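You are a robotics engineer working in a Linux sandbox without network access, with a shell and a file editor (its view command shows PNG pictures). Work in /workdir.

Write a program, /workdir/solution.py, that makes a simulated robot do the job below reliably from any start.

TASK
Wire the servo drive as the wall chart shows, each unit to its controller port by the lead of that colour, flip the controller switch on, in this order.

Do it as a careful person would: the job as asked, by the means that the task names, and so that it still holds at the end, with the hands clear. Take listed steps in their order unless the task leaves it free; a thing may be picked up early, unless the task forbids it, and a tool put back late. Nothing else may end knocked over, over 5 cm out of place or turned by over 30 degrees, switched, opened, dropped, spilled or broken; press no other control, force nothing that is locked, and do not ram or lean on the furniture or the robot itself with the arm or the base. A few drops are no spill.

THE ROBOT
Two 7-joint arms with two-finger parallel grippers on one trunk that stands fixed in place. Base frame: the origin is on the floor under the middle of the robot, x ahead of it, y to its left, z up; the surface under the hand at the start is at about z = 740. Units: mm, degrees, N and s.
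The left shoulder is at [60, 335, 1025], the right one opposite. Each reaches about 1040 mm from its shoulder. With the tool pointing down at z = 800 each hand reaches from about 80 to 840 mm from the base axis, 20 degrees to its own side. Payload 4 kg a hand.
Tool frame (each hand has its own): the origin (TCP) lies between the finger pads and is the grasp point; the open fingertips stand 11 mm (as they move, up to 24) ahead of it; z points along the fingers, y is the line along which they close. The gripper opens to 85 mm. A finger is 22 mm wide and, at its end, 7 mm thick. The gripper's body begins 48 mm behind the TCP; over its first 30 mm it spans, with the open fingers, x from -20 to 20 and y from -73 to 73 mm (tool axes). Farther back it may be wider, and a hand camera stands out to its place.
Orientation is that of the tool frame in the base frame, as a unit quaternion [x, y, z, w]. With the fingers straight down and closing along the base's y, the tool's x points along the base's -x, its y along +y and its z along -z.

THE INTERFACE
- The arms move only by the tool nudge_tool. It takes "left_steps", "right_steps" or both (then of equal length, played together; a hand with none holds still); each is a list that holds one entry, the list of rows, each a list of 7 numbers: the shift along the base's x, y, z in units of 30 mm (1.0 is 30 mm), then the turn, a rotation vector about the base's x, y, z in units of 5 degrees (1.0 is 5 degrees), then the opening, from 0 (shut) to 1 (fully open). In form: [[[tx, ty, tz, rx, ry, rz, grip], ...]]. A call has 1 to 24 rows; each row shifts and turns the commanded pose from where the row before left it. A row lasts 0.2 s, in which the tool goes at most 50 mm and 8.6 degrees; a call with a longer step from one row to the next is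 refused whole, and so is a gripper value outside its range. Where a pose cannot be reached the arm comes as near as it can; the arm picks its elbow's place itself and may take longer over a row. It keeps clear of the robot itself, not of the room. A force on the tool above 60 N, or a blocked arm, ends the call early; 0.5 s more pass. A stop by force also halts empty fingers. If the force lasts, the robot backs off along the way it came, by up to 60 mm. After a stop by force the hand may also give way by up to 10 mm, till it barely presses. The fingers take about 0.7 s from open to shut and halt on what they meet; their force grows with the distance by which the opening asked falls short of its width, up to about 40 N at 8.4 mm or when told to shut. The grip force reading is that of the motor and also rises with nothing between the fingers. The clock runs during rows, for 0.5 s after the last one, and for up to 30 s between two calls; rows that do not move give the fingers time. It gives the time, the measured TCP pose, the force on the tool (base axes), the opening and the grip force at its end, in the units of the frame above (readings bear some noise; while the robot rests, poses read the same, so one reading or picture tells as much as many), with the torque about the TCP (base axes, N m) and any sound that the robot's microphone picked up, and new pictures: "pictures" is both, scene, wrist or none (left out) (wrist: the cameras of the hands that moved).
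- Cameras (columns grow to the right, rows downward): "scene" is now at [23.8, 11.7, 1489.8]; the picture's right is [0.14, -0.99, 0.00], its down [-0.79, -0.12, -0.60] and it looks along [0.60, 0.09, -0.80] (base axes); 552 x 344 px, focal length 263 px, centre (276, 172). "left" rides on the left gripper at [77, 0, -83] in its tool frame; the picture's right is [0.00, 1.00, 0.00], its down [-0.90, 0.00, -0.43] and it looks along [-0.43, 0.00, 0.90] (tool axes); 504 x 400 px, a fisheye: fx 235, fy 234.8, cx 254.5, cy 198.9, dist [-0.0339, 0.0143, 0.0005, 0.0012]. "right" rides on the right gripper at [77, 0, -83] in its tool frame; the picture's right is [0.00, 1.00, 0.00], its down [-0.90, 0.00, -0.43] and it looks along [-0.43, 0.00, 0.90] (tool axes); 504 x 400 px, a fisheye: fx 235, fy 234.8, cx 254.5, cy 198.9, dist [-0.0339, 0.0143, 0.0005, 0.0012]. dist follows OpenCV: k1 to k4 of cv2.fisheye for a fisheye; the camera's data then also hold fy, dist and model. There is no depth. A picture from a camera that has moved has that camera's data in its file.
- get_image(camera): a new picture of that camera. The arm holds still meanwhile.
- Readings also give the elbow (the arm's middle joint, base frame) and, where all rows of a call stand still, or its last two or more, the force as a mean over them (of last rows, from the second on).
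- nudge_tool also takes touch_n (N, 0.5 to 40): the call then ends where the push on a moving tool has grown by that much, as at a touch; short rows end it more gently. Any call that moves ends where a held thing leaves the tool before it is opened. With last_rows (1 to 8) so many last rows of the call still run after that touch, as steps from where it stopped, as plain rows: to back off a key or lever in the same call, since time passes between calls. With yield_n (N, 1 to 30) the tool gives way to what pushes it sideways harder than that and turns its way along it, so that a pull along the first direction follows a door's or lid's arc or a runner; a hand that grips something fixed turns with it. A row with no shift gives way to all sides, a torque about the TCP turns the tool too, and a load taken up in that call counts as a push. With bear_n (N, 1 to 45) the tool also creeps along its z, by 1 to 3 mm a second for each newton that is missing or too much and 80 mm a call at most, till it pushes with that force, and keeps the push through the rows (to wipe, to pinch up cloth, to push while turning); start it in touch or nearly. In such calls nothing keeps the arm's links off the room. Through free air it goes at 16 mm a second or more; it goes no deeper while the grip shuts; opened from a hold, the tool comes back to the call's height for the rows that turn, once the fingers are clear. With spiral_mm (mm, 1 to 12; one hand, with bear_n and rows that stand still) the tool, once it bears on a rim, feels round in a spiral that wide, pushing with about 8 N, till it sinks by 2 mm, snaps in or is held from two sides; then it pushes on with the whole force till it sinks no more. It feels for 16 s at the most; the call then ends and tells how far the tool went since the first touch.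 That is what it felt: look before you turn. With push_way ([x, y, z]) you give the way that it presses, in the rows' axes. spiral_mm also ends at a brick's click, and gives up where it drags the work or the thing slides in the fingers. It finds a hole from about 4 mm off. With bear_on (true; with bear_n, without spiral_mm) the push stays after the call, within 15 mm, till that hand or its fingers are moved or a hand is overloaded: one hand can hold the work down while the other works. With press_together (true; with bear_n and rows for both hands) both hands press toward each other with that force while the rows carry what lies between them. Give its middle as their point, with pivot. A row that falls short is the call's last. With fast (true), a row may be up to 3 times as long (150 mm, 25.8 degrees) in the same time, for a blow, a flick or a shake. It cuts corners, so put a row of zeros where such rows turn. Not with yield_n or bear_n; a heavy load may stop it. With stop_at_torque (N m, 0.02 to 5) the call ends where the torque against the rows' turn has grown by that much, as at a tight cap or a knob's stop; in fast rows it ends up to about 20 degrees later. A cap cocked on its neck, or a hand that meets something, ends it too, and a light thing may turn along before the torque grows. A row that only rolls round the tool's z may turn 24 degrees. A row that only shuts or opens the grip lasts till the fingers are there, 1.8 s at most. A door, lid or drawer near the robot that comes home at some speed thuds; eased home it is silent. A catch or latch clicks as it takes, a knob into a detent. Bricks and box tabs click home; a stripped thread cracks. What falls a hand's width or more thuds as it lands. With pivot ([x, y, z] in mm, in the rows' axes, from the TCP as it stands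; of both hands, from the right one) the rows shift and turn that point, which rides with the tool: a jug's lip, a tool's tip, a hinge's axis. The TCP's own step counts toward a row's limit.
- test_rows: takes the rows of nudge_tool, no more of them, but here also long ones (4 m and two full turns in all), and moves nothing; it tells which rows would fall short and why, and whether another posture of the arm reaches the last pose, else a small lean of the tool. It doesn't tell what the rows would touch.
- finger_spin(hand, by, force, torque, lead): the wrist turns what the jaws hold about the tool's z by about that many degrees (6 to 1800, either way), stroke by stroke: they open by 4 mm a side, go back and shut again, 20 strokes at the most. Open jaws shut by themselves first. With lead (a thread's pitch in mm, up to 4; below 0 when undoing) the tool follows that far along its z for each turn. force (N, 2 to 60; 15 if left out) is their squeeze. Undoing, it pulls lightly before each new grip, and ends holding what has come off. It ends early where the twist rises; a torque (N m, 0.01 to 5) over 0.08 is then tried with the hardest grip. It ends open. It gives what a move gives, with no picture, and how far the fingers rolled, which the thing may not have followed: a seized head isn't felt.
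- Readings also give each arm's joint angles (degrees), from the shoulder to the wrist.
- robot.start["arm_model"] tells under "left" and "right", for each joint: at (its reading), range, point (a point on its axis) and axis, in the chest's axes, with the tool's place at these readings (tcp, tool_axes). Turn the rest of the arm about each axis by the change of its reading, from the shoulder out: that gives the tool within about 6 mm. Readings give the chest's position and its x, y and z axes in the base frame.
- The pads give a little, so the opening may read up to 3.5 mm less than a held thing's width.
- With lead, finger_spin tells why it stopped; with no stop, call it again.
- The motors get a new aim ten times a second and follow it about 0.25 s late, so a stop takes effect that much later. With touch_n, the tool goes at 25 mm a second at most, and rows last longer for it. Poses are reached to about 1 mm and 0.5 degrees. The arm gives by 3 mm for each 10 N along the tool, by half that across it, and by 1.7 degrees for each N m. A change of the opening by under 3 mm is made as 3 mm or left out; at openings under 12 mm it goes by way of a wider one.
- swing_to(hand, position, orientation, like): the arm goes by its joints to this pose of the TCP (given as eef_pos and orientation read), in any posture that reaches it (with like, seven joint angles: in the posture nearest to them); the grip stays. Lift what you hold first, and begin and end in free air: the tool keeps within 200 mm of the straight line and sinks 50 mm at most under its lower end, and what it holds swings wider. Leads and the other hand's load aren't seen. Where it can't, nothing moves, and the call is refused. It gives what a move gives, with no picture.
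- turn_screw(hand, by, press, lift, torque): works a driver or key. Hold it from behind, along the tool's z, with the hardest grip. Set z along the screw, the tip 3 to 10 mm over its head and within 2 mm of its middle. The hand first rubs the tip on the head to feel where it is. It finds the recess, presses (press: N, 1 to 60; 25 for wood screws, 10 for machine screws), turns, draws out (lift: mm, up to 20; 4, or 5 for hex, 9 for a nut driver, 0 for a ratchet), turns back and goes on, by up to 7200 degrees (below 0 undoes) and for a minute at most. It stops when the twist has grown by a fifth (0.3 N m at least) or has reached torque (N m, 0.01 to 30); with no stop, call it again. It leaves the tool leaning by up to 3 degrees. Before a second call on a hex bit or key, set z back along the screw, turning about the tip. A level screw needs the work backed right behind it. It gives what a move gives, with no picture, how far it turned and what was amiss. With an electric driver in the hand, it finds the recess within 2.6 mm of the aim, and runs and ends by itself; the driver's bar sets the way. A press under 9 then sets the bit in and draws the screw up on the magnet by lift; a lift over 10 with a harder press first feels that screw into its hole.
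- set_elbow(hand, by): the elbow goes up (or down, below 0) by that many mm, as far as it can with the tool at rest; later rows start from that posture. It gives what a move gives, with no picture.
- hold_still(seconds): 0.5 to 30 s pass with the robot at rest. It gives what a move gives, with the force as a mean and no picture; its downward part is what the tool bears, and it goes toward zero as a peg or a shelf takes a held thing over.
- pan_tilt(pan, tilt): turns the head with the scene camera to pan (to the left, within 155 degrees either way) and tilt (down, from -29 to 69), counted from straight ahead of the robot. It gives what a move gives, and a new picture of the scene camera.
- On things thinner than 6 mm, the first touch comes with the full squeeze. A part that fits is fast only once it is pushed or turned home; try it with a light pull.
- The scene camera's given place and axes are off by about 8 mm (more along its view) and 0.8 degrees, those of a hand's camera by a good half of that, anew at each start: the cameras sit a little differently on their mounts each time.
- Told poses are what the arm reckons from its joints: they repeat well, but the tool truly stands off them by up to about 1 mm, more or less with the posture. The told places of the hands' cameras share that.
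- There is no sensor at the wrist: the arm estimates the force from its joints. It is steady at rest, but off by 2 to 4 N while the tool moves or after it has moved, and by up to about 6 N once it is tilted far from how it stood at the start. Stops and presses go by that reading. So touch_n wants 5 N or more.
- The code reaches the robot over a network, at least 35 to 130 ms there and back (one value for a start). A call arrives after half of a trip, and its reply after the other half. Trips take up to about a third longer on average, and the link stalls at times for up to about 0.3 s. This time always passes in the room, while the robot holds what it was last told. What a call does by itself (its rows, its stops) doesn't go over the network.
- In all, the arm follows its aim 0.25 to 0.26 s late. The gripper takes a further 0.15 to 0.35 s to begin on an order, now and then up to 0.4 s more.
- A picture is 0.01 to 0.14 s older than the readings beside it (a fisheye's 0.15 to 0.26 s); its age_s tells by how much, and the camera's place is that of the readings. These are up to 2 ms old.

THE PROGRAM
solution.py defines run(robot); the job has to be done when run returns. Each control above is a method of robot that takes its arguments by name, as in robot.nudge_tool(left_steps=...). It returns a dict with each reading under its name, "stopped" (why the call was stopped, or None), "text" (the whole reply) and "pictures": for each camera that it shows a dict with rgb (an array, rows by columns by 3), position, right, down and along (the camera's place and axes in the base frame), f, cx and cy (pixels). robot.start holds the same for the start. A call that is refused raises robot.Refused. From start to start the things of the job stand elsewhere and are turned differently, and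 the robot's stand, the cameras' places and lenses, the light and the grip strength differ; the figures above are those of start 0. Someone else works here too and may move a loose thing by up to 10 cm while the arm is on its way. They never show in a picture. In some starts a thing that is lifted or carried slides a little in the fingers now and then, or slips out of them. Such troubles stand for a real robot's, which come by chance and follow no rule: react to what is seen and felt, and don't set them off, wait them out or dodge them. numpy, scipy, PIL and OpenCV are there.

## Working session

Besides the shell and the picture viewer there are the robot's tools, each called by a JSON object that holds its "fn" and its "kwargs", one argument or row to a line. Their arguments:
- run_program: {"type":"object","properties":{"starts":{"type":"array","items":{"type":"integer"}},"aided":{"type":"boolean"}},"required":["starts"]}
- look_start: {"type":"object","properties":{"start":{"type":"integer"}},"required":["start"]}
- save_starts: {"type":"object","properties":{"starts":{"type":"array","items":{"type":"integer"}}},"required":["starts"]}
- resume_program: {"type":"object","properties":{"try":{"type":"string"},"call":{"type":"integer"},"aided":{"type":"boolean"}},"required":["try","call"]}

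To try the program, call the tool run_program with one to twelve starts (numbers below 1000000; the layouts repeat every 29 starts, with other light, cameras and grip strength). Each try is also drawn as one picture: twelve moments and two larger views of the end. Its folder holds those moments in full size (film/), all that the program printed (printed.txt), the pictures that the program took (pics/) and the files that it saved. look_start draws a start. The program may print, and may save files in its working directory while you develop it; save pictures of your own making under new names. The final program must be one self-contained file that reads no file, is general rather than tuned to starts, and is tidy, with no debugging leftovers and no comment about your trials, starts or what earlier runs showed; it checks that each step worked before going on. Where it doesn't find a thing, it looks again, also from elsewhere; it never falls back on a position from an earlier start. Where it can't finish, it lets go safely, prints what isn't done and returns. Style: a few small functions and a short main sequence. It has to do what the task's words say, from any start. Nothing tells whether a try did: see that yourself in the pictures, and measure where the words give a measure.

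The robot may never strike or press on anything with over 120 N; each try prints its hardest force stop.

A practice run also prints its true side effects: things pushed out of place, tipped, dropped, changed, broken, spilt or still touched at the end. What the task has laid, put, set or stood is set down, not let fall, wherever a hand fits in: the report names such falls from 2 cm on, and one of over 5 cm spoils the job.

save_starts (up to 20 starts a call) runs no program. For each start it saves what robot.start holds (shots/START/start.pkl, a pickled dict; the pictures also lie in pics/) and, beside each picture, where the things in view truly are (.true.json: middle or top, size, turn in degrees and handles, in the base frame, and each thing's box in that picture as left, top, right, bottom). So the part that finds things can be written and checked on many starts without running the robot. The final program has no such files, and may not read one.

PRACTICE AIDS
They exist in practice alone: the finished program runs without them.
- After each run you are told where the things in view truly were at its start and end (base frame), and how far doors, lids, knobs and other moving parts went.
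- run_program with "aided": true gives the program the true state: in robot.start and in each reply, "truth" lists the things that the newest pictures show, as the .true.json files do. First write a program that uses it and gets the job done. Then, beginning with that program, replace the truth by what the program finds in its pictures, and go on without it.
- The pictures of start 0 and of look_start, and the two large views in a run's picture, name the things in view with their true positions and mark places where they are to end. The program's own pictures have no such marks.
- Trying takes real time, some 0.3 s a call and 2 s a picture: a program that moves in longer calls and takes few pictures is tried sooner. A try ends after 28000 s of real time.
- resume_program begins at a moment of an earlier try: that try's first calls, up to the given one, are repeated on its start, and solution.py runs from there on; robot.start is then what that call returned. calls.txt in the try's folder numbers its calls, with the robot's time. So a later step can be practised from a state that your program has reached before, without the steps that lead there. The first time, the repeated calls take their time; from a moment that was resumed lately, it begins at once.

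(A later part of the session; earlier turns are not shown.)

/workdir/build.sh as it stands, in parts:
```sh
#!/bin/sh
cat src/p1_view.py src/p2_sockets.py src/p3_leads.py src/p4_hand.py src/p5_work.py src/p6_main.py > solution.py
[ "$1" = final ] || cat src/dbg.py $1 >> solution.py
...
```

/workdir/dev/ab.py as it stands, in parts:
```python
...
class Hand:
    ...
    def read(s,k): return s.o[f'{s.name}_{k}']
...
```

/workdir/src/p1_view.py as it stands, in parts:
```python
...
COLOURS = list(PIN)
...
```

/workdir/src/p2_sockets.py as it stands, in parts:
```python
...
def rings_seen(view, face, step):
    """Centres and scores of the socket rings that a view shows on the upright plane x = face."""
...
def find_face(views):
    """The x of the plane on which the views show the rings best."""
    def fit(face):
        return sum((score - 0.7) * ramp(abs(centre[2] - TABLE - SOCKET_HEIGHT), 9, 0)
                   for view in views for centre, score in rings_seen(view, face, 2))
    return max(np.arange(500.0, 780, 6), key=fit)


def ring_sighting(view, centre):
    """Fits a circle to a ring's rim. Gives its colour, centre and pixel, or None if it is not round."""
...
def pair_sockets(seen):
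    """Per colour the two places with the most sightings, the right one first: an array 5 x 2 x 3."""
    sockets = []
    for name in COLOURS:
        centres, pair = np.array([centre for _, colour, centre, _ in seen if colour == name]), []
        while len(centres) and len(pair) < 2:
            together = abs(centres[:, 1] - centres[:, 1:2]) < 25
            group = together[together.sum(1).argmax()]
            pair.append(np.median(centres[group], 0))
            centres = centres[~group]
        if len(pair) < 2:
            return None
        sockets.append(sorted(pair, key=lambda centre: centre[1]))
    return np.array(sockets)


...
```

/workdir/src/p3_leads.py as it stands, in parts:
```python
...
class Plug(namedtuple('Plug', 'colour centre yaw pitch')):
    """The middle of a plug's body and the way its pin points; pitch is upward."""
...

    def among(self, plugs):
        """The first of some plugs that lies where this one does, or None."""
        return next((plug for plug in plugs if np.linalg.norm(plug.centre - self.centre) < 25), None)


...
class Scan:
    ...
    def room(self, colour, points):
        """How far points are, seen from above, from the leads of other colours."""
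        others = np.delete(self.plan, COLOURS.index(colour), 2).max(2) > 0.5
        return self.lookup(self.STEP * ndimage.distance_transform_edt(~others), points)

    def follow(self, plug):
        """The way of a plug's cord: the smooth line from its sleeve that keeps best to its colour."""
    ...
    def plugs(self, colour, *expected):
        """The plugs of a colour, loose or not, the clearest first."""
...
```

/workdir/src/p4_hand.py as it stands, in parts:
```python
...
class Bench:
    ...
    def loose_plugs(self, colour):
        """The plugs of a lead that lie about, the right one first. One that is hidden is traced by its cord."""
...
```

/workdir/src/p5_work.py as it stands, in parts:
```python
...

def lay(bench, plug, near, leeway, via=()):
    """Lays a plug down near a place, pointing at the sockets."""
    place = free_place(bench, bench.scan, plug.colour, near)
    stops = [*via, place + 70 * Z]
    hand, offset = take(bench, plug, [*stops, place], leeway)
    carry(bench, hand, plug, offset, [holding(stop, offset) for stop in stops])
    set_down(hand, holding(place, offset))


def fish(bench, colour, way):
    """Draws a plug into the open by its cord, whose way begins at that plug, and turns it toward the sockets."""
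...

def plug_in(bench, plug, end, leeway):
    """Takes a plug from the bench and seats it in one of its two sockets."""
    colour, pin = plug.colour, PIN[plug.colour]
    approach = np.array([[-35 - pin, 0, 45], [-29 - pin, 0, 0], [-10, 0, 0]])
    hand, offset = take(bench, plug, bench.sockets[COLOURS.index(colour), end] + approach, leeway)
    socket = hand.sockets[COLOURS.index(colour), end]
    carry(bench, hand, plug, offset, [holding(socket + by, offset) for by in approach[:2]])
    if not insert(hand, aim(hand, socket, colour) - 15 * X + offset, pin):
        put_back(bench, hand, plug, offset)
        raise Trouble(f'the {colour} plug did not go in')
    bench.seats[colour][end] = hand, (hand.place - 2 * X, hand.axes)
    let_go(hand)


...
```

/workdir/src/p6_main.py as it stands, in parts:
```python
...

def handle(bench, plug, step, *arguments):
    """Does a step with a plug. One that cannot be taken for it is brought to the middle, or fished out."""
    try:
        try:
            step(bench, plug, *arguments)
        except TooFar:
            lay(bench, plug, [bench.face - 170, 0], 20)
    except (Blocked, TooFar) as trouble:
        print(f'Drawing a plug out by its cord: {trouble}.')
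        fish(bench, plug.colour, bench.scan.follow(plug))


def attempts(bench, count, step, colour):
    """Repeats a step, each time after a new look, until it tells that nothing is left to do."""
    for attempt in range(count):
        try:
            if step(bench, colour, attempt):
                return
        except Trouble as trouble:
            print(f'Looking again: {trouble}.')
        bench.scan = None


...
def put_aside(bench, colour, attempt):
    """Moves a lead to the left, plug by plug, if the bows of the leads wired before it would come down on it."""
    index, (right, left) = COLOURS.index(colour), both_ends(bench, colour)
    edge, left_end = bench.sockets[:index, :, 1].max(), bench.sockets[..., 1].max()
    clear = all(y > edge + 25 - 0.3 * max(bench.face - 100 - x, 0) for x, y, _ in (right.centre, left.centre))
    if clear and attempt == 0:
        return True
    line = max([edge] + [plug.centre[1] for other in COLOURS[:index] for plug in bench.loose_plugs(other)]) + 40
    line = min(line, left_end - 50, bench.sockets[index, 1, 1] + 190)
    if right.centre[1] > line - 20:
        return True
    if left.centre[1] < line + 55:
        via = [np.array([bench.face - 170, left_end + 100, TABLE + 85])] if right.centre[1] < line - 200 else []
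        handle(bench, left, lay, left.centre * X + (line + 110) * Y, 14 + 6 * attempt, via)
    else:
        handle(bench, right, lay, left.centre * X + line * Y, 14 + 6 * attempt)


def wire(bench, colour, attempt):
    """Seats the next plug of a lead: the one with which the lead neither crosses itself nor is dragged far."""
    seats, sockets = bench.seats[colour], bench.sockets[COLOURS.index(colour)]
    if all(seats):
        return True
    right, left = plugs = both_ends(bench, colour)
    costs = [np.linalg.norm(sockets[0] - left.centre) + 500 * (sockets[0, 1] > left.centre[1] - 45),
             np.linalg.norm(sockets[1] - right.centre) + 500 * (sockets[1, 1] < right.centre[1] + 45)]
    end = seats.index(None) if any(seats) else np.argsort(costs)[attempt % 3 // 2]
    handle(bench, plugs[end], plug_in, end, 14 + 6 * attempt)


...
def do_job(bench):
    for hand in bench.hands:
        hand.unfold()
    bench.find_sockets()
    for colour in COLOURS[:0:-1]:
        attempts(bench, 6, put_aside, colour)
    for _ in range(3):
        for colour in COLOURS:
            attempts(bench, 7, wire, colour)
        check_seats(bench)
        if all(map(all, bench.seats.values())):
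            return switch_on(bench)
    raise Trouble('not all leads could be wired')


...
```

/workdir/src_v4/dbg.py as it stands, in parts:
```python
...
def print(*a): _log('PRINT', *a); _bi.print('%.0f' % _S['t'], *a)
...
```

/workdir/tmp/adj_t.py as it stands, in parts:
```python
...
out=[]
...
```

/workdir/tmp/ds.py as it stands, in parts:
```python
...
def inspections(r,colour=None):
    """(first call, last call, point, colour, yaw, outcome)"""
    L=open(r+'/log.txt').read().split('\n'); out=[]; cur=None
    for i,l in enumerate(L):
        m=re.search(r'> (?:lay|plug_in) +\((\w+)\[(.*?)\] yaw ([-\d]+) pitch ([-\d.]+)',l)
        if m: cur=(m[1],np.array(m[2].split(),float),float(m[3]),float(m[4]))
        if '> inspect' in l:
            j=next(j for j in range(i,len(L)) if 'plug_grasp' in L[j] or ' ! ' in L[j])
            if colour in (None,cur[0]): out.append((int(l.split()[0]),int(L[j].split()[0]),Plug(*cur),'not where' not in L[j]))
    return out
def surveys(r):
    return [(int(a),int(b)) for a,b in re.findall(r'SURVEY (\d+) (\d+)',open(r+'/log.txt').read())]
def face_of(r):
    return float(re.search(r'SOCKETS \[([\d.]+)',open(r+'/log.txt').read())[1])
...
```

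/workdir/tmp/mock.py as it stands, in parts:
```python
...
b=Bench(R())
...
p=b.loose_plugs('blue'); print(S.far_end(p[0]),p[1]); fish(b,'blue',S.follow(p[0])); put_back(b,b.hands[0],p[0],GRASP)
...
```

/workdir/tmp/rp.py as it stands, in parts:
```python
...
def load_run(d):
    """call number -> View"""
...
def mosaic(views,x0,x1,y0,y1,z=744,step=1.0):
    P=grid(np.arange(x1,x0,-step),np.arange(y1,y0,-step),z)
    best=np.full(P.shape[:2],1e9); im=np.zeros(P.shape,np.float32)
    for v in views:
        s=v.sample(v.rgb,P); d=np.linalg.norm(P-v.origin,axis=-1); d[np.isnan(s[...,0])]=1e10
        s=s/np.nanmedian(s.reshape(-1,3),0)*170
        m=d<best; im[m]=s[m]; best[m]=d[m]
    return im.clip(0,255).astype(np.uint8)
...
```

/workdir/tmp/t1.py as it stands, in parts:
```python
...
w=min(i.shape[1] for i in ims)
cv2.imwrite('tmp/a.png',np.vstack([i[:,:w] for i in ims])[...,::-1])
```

```bash
cd /workdir && cat > tmp/t2.py <<'E'
exec(open('tmp/ds.py').read())
for r,n in(('runs/018_start107',99),('runs/020_start141',10)):
  calls,get=load_run(r); V=[get(c) for c in calls[:n]]
  for v in V: v.mount=np.zeros(6)
  for h in('left','right'):
    W=[v for v in V if h in v.file]; f=find_face(W); print(r,h,f)
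    for v in W: print(v.origin,[(int(c[1]),int(c[2]),round(float(s),2),(ring_sighting(v,c) or ['-'])[0][:3]) for c,s in rings_seen(v,f,1)])
E
python3 tmp/t2.py
```

```text
runs/018_start107 left 632.0
[ 336.1  298.7 1042.6] [(154, 788, 0.78, 'bla'), (272, 787, 0.77, 'bla'), (115, 788, 0.71, 'yel')]
[ 335.7  100.1 1041.9] [(152, 788, 0.8, 'bla'), (-108, 788, 0.75, 'blu'), (73, 788, 0.74, 'blu'), (113, 788, 0.74, 'yel'), (34, 788, 0.73, 'gre'), (-4, 789, 0.73, 'red'), (271, 787, 0.72, 'bla'), (-290, 789, 0.71, 'bla')]
[ 286.5  300.3 1042. ] [(273, 787, 0.78, 'bla'), (155, 787, 0.77, 'bla')]
[ 284.6   99.4 1041.9] [(153, 786, 0.79, 'bla'), (272, 786, 0.78, 'bla'), (-4, 786, 0.76, 'red'), (34, 786, 0.75, 'gre'), (-108, 787, 0.75, 'blu'), (74, 786, 0.73, 'blu'), (113, 786, 0.73, 'yel'), (-291, 787, 0.71, 'red')]
[ 386.1  299.  1043. ] [(273, 788, 0.76, 'bla'), (155, 788, 0.75, 'bla')]
[ 385.2   99.1 1041.6] [(152, 788, 0.81, 'bla'), (-4, 789, 0.77, 'red'), (34, 788, 0.76, 'gre'), (73, 788, 0.75, 'blu'), (113, 788, 0.75, 'yel'), (-107, 789, 0.75, 'blu'), (271, 787, 0.75, 'bla')]
runs/018_start107 right 632.0
[ 335.9 -300.9 1043.3] [(-303, 784, 0.88, 'red'), (-116, 784, 0.8, 'blu'), (-221, 785, 0.79, 'gre'), (-12, 784, 0.73, 'red')]
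[ 335.4 -101.2 1042.8] [(-303, 784, 0.85, 'red'), (-116, 784, 0.84, 'blu'), (-12, 784, 0.83, 'red'), (27, 784, 0.8, 'gre'), (-221, 784, 0.79, 'gre'), (147, 784, 0.78, 'bla'), (67, 784, 0.75, 'blu'), (107, 784, 0.72, 'yel')]
[ 285.9 -299.6 1043.7] [(-303, 784, 0.87, 'red'), (-117, 784, 0.79, 'blu'), (-221, 784, 0.77, 'gre'), (-12, 784, 0.71, 'red')]
[ 286.  -101.1 1042.6] [(-303, 784, 0.84, 'red'), (-117, 784, 0.82, 'blu'), (146, 785, 0.8, 'bla'), (-12, 785, 0.8, 'red'), (27, 785, 0.8, 'gre'), (-221, 784, 0.76, 'gre'), (67, 785, 0.74, 'blu'), (106, 785, 0.72, 'yel')]
[ 385.7 -300.4 1042.8] [(-303, 785, 0.88, 'red'), (-117, 785, 0.81, 'blu'), (-221, 785, 0.76, 'gre'), (-13, 785, 0.71, 'red')]
[ 386.  -102.3 1042.6] [(-116, 785, 0.85, 'blu'), (-302, 785, 0.84, 'red'), (-12, 785, 0.81, 'red'), (27, 785, 0.8, 'gre'), (146, 786, 0.79, 'bla'), (-221, 785, 0.78, 'gre'), (67, 785, 0.76, 'blu'), (106, 786, 0.73, 'yel')]
runs/020_start141 left 578.0
[ 335.3  300.2 1042. ] [(121, 786, 0.88, 'bla'), (1, 785, 0.85, 'bla'), (254, 786, 0.84, 'yel'), (-78, 785, 0.82, 'blu'), (-38, 786, 0.72, 'yel')]
[ 335.8  100.5 1040.9] [(118, 786, 0.88, 'bla'), (0, 786, 0.88, 'bla'), (-158, 786, 0.86, 'red'), (-79, 786, 0.86, 'blu'), (-118, 786, 0.85, 'gre'), (-263, 786, 0.84, 'blu'), (-39, 786, 0.82, 'yel'), (249, 787, 0.78, 'yel')]
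[357.8 421.  922.8] [(124, 785, 0.88, 'bla'), (258, 785, 0.86, 'yel')]
[357.6 260.7 923.3] [(3, 785, 0.89, 'bla'), (122, 785, 0.88, 'bla'), (-116, 785, 0.87, 'gre'), (254, 785, 0.86, 'yel'), (-76, 785, 0.86, 'blu'), (-36, 785, 0.83, 'yel')]
[356.7 100.3 922.5] [(-76, 785, 0.89, 'blu'), (2, 785, 0.89, 'bla'), (-156, 785, 0.89, 'red'), (-116, 785, 0.89, 'gre'), (-37, 785, 0.88, 'yel'), (-260, 785, 0.87, 'blu'), (119, 785, 0.86, 'bla'), (250, 786, 0.85, 'yel')]
runs/020_start141 right 590.0
[ 336.1 -299.1 1041.8] [(-452, 784, 0.89, 'red'), (-263, 784, 0.88, 'blu'), (-157, 784, 0.85, 'red'), (-116, 783, 0.83, 'gre'), (5, 783, 0.82, 'bla'), (-369, 784, 0.82, 'gre'), (-75, 783, 0.81, 'blu'), (-35, 783, 0.76, 'yel')]
[ 335.7  -98.2 1042.8] [(1, 784, 0.88, 'bla'), (-265, 785, 0.86, 'blu'), (-119, 785, 0.85, 'gre'), (-159, 785, 0.84, 'red'), (-38, 784, 0.84, 'yel'), (-78, 784, 0.84, 'blu'), (-453, 786, 0.83, 'red'), (123, 784, 0.82, 'bla'), (-371, 786, 0.81, 'gre')]
[ 358.5 -416.6  924. ] [(-450, 785, 0.9, 'red'), (-260, 784, 0.9, 'blu'), (-367, 785, 0.88, 'gre'), (-153, 784, 0.87, 'red'), (-112, 784, 0.87, 'gre'), (-71, 784, 0.81, 'blu'), (-31, 784, 0.73, 'yel')]
[ 358.5 -258.2  923.7] [(-263, 786, 0.91, 'blu'), (-452, 786, 0.9, 'red'), (-76, 785, 0.89, 'blu'), (-157, 785, 0.88, 'red'), (4, 785, 0.88, 'bla'), (-116, 785, 0.88, 'gre'), (-369, 786, 0.88, 'gre'), (-36, 785, 0.84, 'yel'), (126, 784, 0.8, 'bla')]
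[357.2 -98.5 924. ] [(-265, 786, 0.89, 'blu'), (-118, 786, 0.89, 'gre'), (-78, 786, 0.89, 'blu'), (-37, 786, 0.89, 'yel'), (-159, 786, 0.89, 'red'), (125, 785, 0.87, 'bla'), (-454, 787, 0.86, 'red'), (3, 785, 0.86, 'bla'), (-371, 787, 0.85, 'gre'), (262, 785, 0.77, 'yel')]
```

```bash
cd /workdir && python3 - <<'E'
f='src/p2_sockets.py'; s=open(f).read()
a='''    return np.array(sockets)
'''; assert s.count(a)==1
s=s.replace(a,'''    sockets = np.array(sockets)
    return sockets if np.diff(np.sort(sockets[..., 1], None)).min() > 20 else None
''').replace('''    """Per colour the two places with the most sightings, the right one first: an array 5 x 2 x 3."""''','''    """Per colour the two places with the most sightings, the right one first. None unless that makes ten sockets."""''')
open(f,'w').write(s)
E
./build.sh; cat > tmp/t3.py <<'E'
exec(open('tmp/ds.py').read())
def loops(r,colour,picks):
    calls,get=load_run(r); f=face_of(r); L=open(r+'/log.txt').read().split('\n'); out=[]; ev=[]
    for i,l in enumerate(L):
        if 'SURVEY' in l: sv=[int(x) for x in re.search(r'SURVEY (\d+) (\d+)',l).groups()]
        if '> fish' in l and '('+colour in l:
            P=[np.array(m[1].split(','),float) for m in (re.search(r' \. [lr] \[(.*?)\].* gap ([\d.]+)',x) for x in L[i:i+22]) if m and float(m[2])<12]
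            ev.append((sv,P,np.array(re.search(r'way\[(.*?)\]',l)[1].split(),float)))
    for k in picks:
        sv,P,w=ev[k]; V=[get(c) for c in calls if sv[0]<c<=sv[1]]; y1=w[1]+170
        im=np.ascontiguousarray(mosaic(V,f-250,f,y1-340,y1,750,1.0)); Q=lambda p:(int(y1-p[1]),int(f-p[0]))
        if P: cv2.arrowedLine(im,Q(P[0]),Q(P[-1]),(255,0,255),2,tipLength=.2)
        cv2.circle(im,Q(w),4,(0,255,255),1); cv2.putText(im,'%s %s %d'%(r[-3:],colour,k),(3,240),0,.5,(0,0,0)); out.append(im)
    return np.hstack(out)
cv2.imwrite('tmp/a.png',np.vstack([loops('runs/020_start132','red',(0,1,2,5)),loops('runs/020_start141','blue',(0,1,2,5)),loops('runs/019_start119','red',(1,2,3,5)),loops('runs/019_start135','red',(0,1,2,3))])[...,::-1])
E
python3 tmp/t3.py
```

```text
1020 solution.py
numpy/lib/_nanfunctions_impl.py:1216: RuntimeWarning: All-NaN slice encountered
  return fnb._ureduce(a, func=_nanmedian, keepdims=keepdims,
```

View /workdir/tmp/a.png

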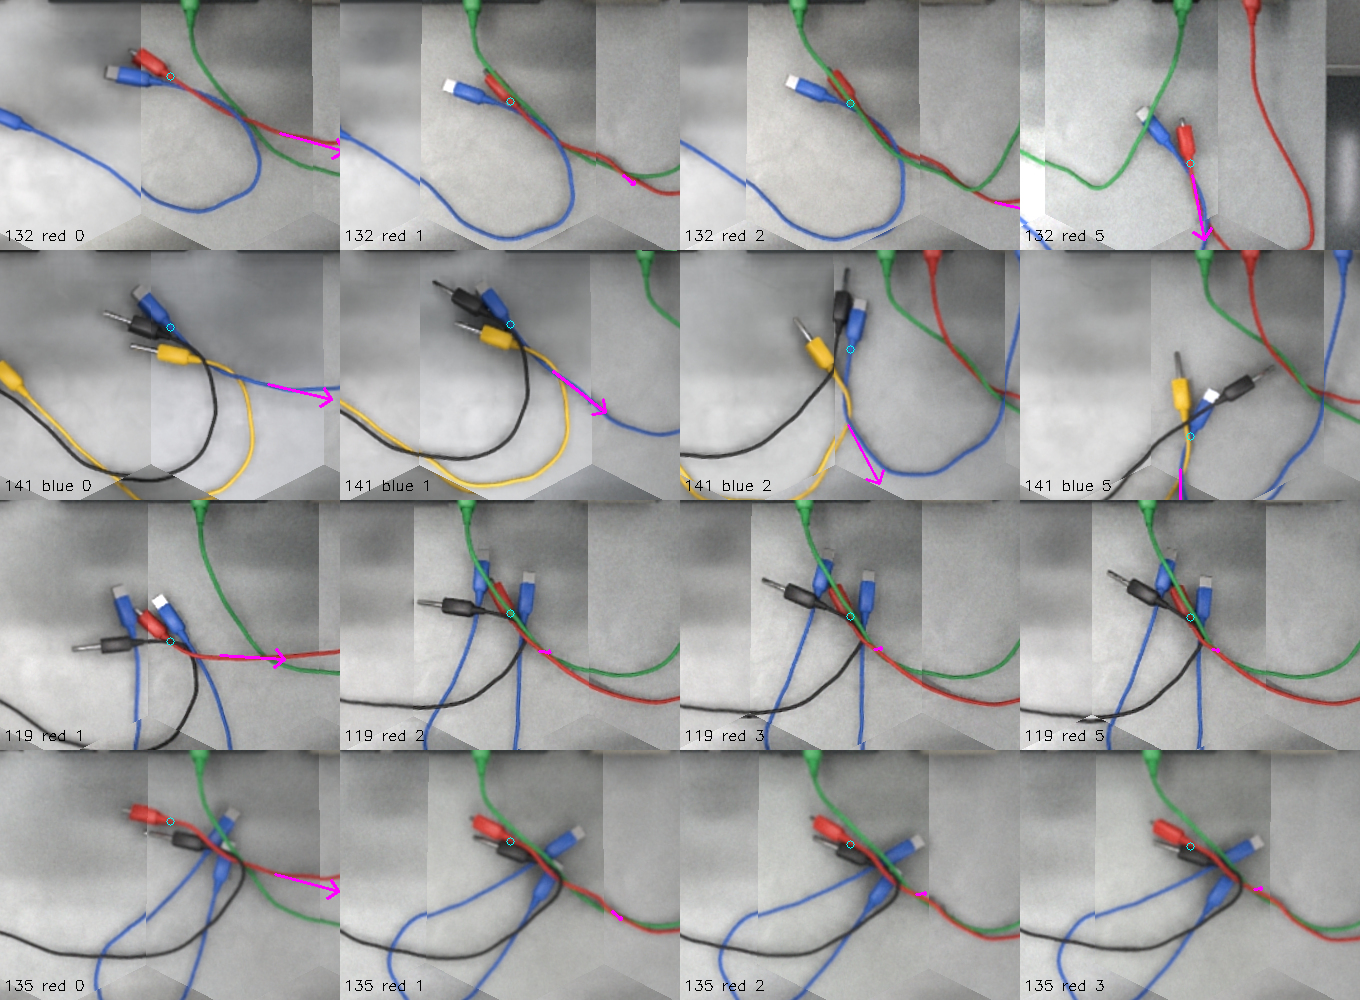

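```bash
cd /workdir && cp -r src src_v5 && python3 - <<'E'
def sub(f,a,b):
    f='src/'+f; s=open(f).read(); assert s.count(a)==1,(f,a,s.count(a)); open(f,'w').write(s.replace(a,b))
sub('p5_work.py','def lay(bench, plug, near, leeway, via=()):','def lay(bench, plug, leeway, near, via=()):')
sub('p5_work.py','def plug_in(bench, plug, end, leeway):','def plug_in(bench, plug, leeway, end):')
s=open('src/p6_main.py').read(); i=s.index('def handle'); j=s.index('def attempts')
open('src/p6_main.py','w').write(s[:i]+'''def handle(bench, plug, attempt, step, *arguments):
    """Does a step with a plug, at later attempts in less room. One out of reach is first brought to the middle."""
    try:
        try:
            step(bench, plug, 14 + 6 * attempt, *arguments)
        except TooFar:
            lay(bench, plug, 20, [bench.face - 170, 0])
    except (Blocked, TooFar) as trouble:
        print(f'Making room: {trouble}.')
        make_room(bench, plug, attempt)


def make_room(bench, plug, attempt):
    """Moves a plug of a later lead away from this one, or draws this one out by its cord."""
    later = [other for colour in COLOURS[COLOURS.index(plug.colour) + 1:] for other in bench.loose_plugs(colour)]
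    neighbour = plug.among(later, 40)
    if neighbour and attempt % 3:
        handle(bench, neighbour, attempt, lay, neighbour.centre + 110 * Y)
    else:
        fish(bench, plug.colour, bench.scan.follow(plug))


'''+s[j:])
sub('p6_main.py','handle(bench, left, lay, left.centre * X + (line + 110) * Y, 14 + 6 * attempt, via)','handle(bench, left, attempt, lay, left.centre * X + (line + 110) * Y, via)')
sub('p6_main.py','handle(bench, right, lay, left.centre * X + line * Y, 14 + 6 * attempt)','handle(bench, right, attempt, lay, left.centre * X + line * Y)')
sub('p6_main.py','handle(bench, plugs[end], plug_in, end, 14 + 6 * attempt)','handle(bench, plugs[end], attempt, plug_in, end)')
sub('p3_leads.py','''    def among(self, plugs):
        """The first of some plugs that lies where this one does, or None."""
        return next((plug for plug in plugs if np.linalg.norm(plug.centre - self.centre) < 25), None)
''','''    def among(self, plugs, within=25):
        """The first of some plugs that lies close to this one, or None."""
        return next((plug for plug in plugs if np.linalg.norm(plug.centre - self.centre) < within), None)
''')
sub('p6_main.py','attempts(bench, 7, wire, colour)','attempts(bench, 8, wire, colour)')
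open('tmp/mock.py','a').write('''
print('room'); q=b.loose_plugs('black')[0]; make_room(b,Plug('red',q.centre+[5,20,0],0,0),1); make_room(b,p[0],0)
''')
E
./build.sh && python3 tmp/mock.py | tail -4
```

```text
1030 solution.py
red None
Plug(colour='blue', centre=array([546.2, 175.1, 748. ]), yaw=np.float64(1.1148340481259245), pitch=0) Plug(colour='blue', centre=array([549. , 175.5, 747. ]), yaw=np.float64(0.9013685070721067), pitch=np.float64(0.2553407032026757))
the switch was not found
room
```

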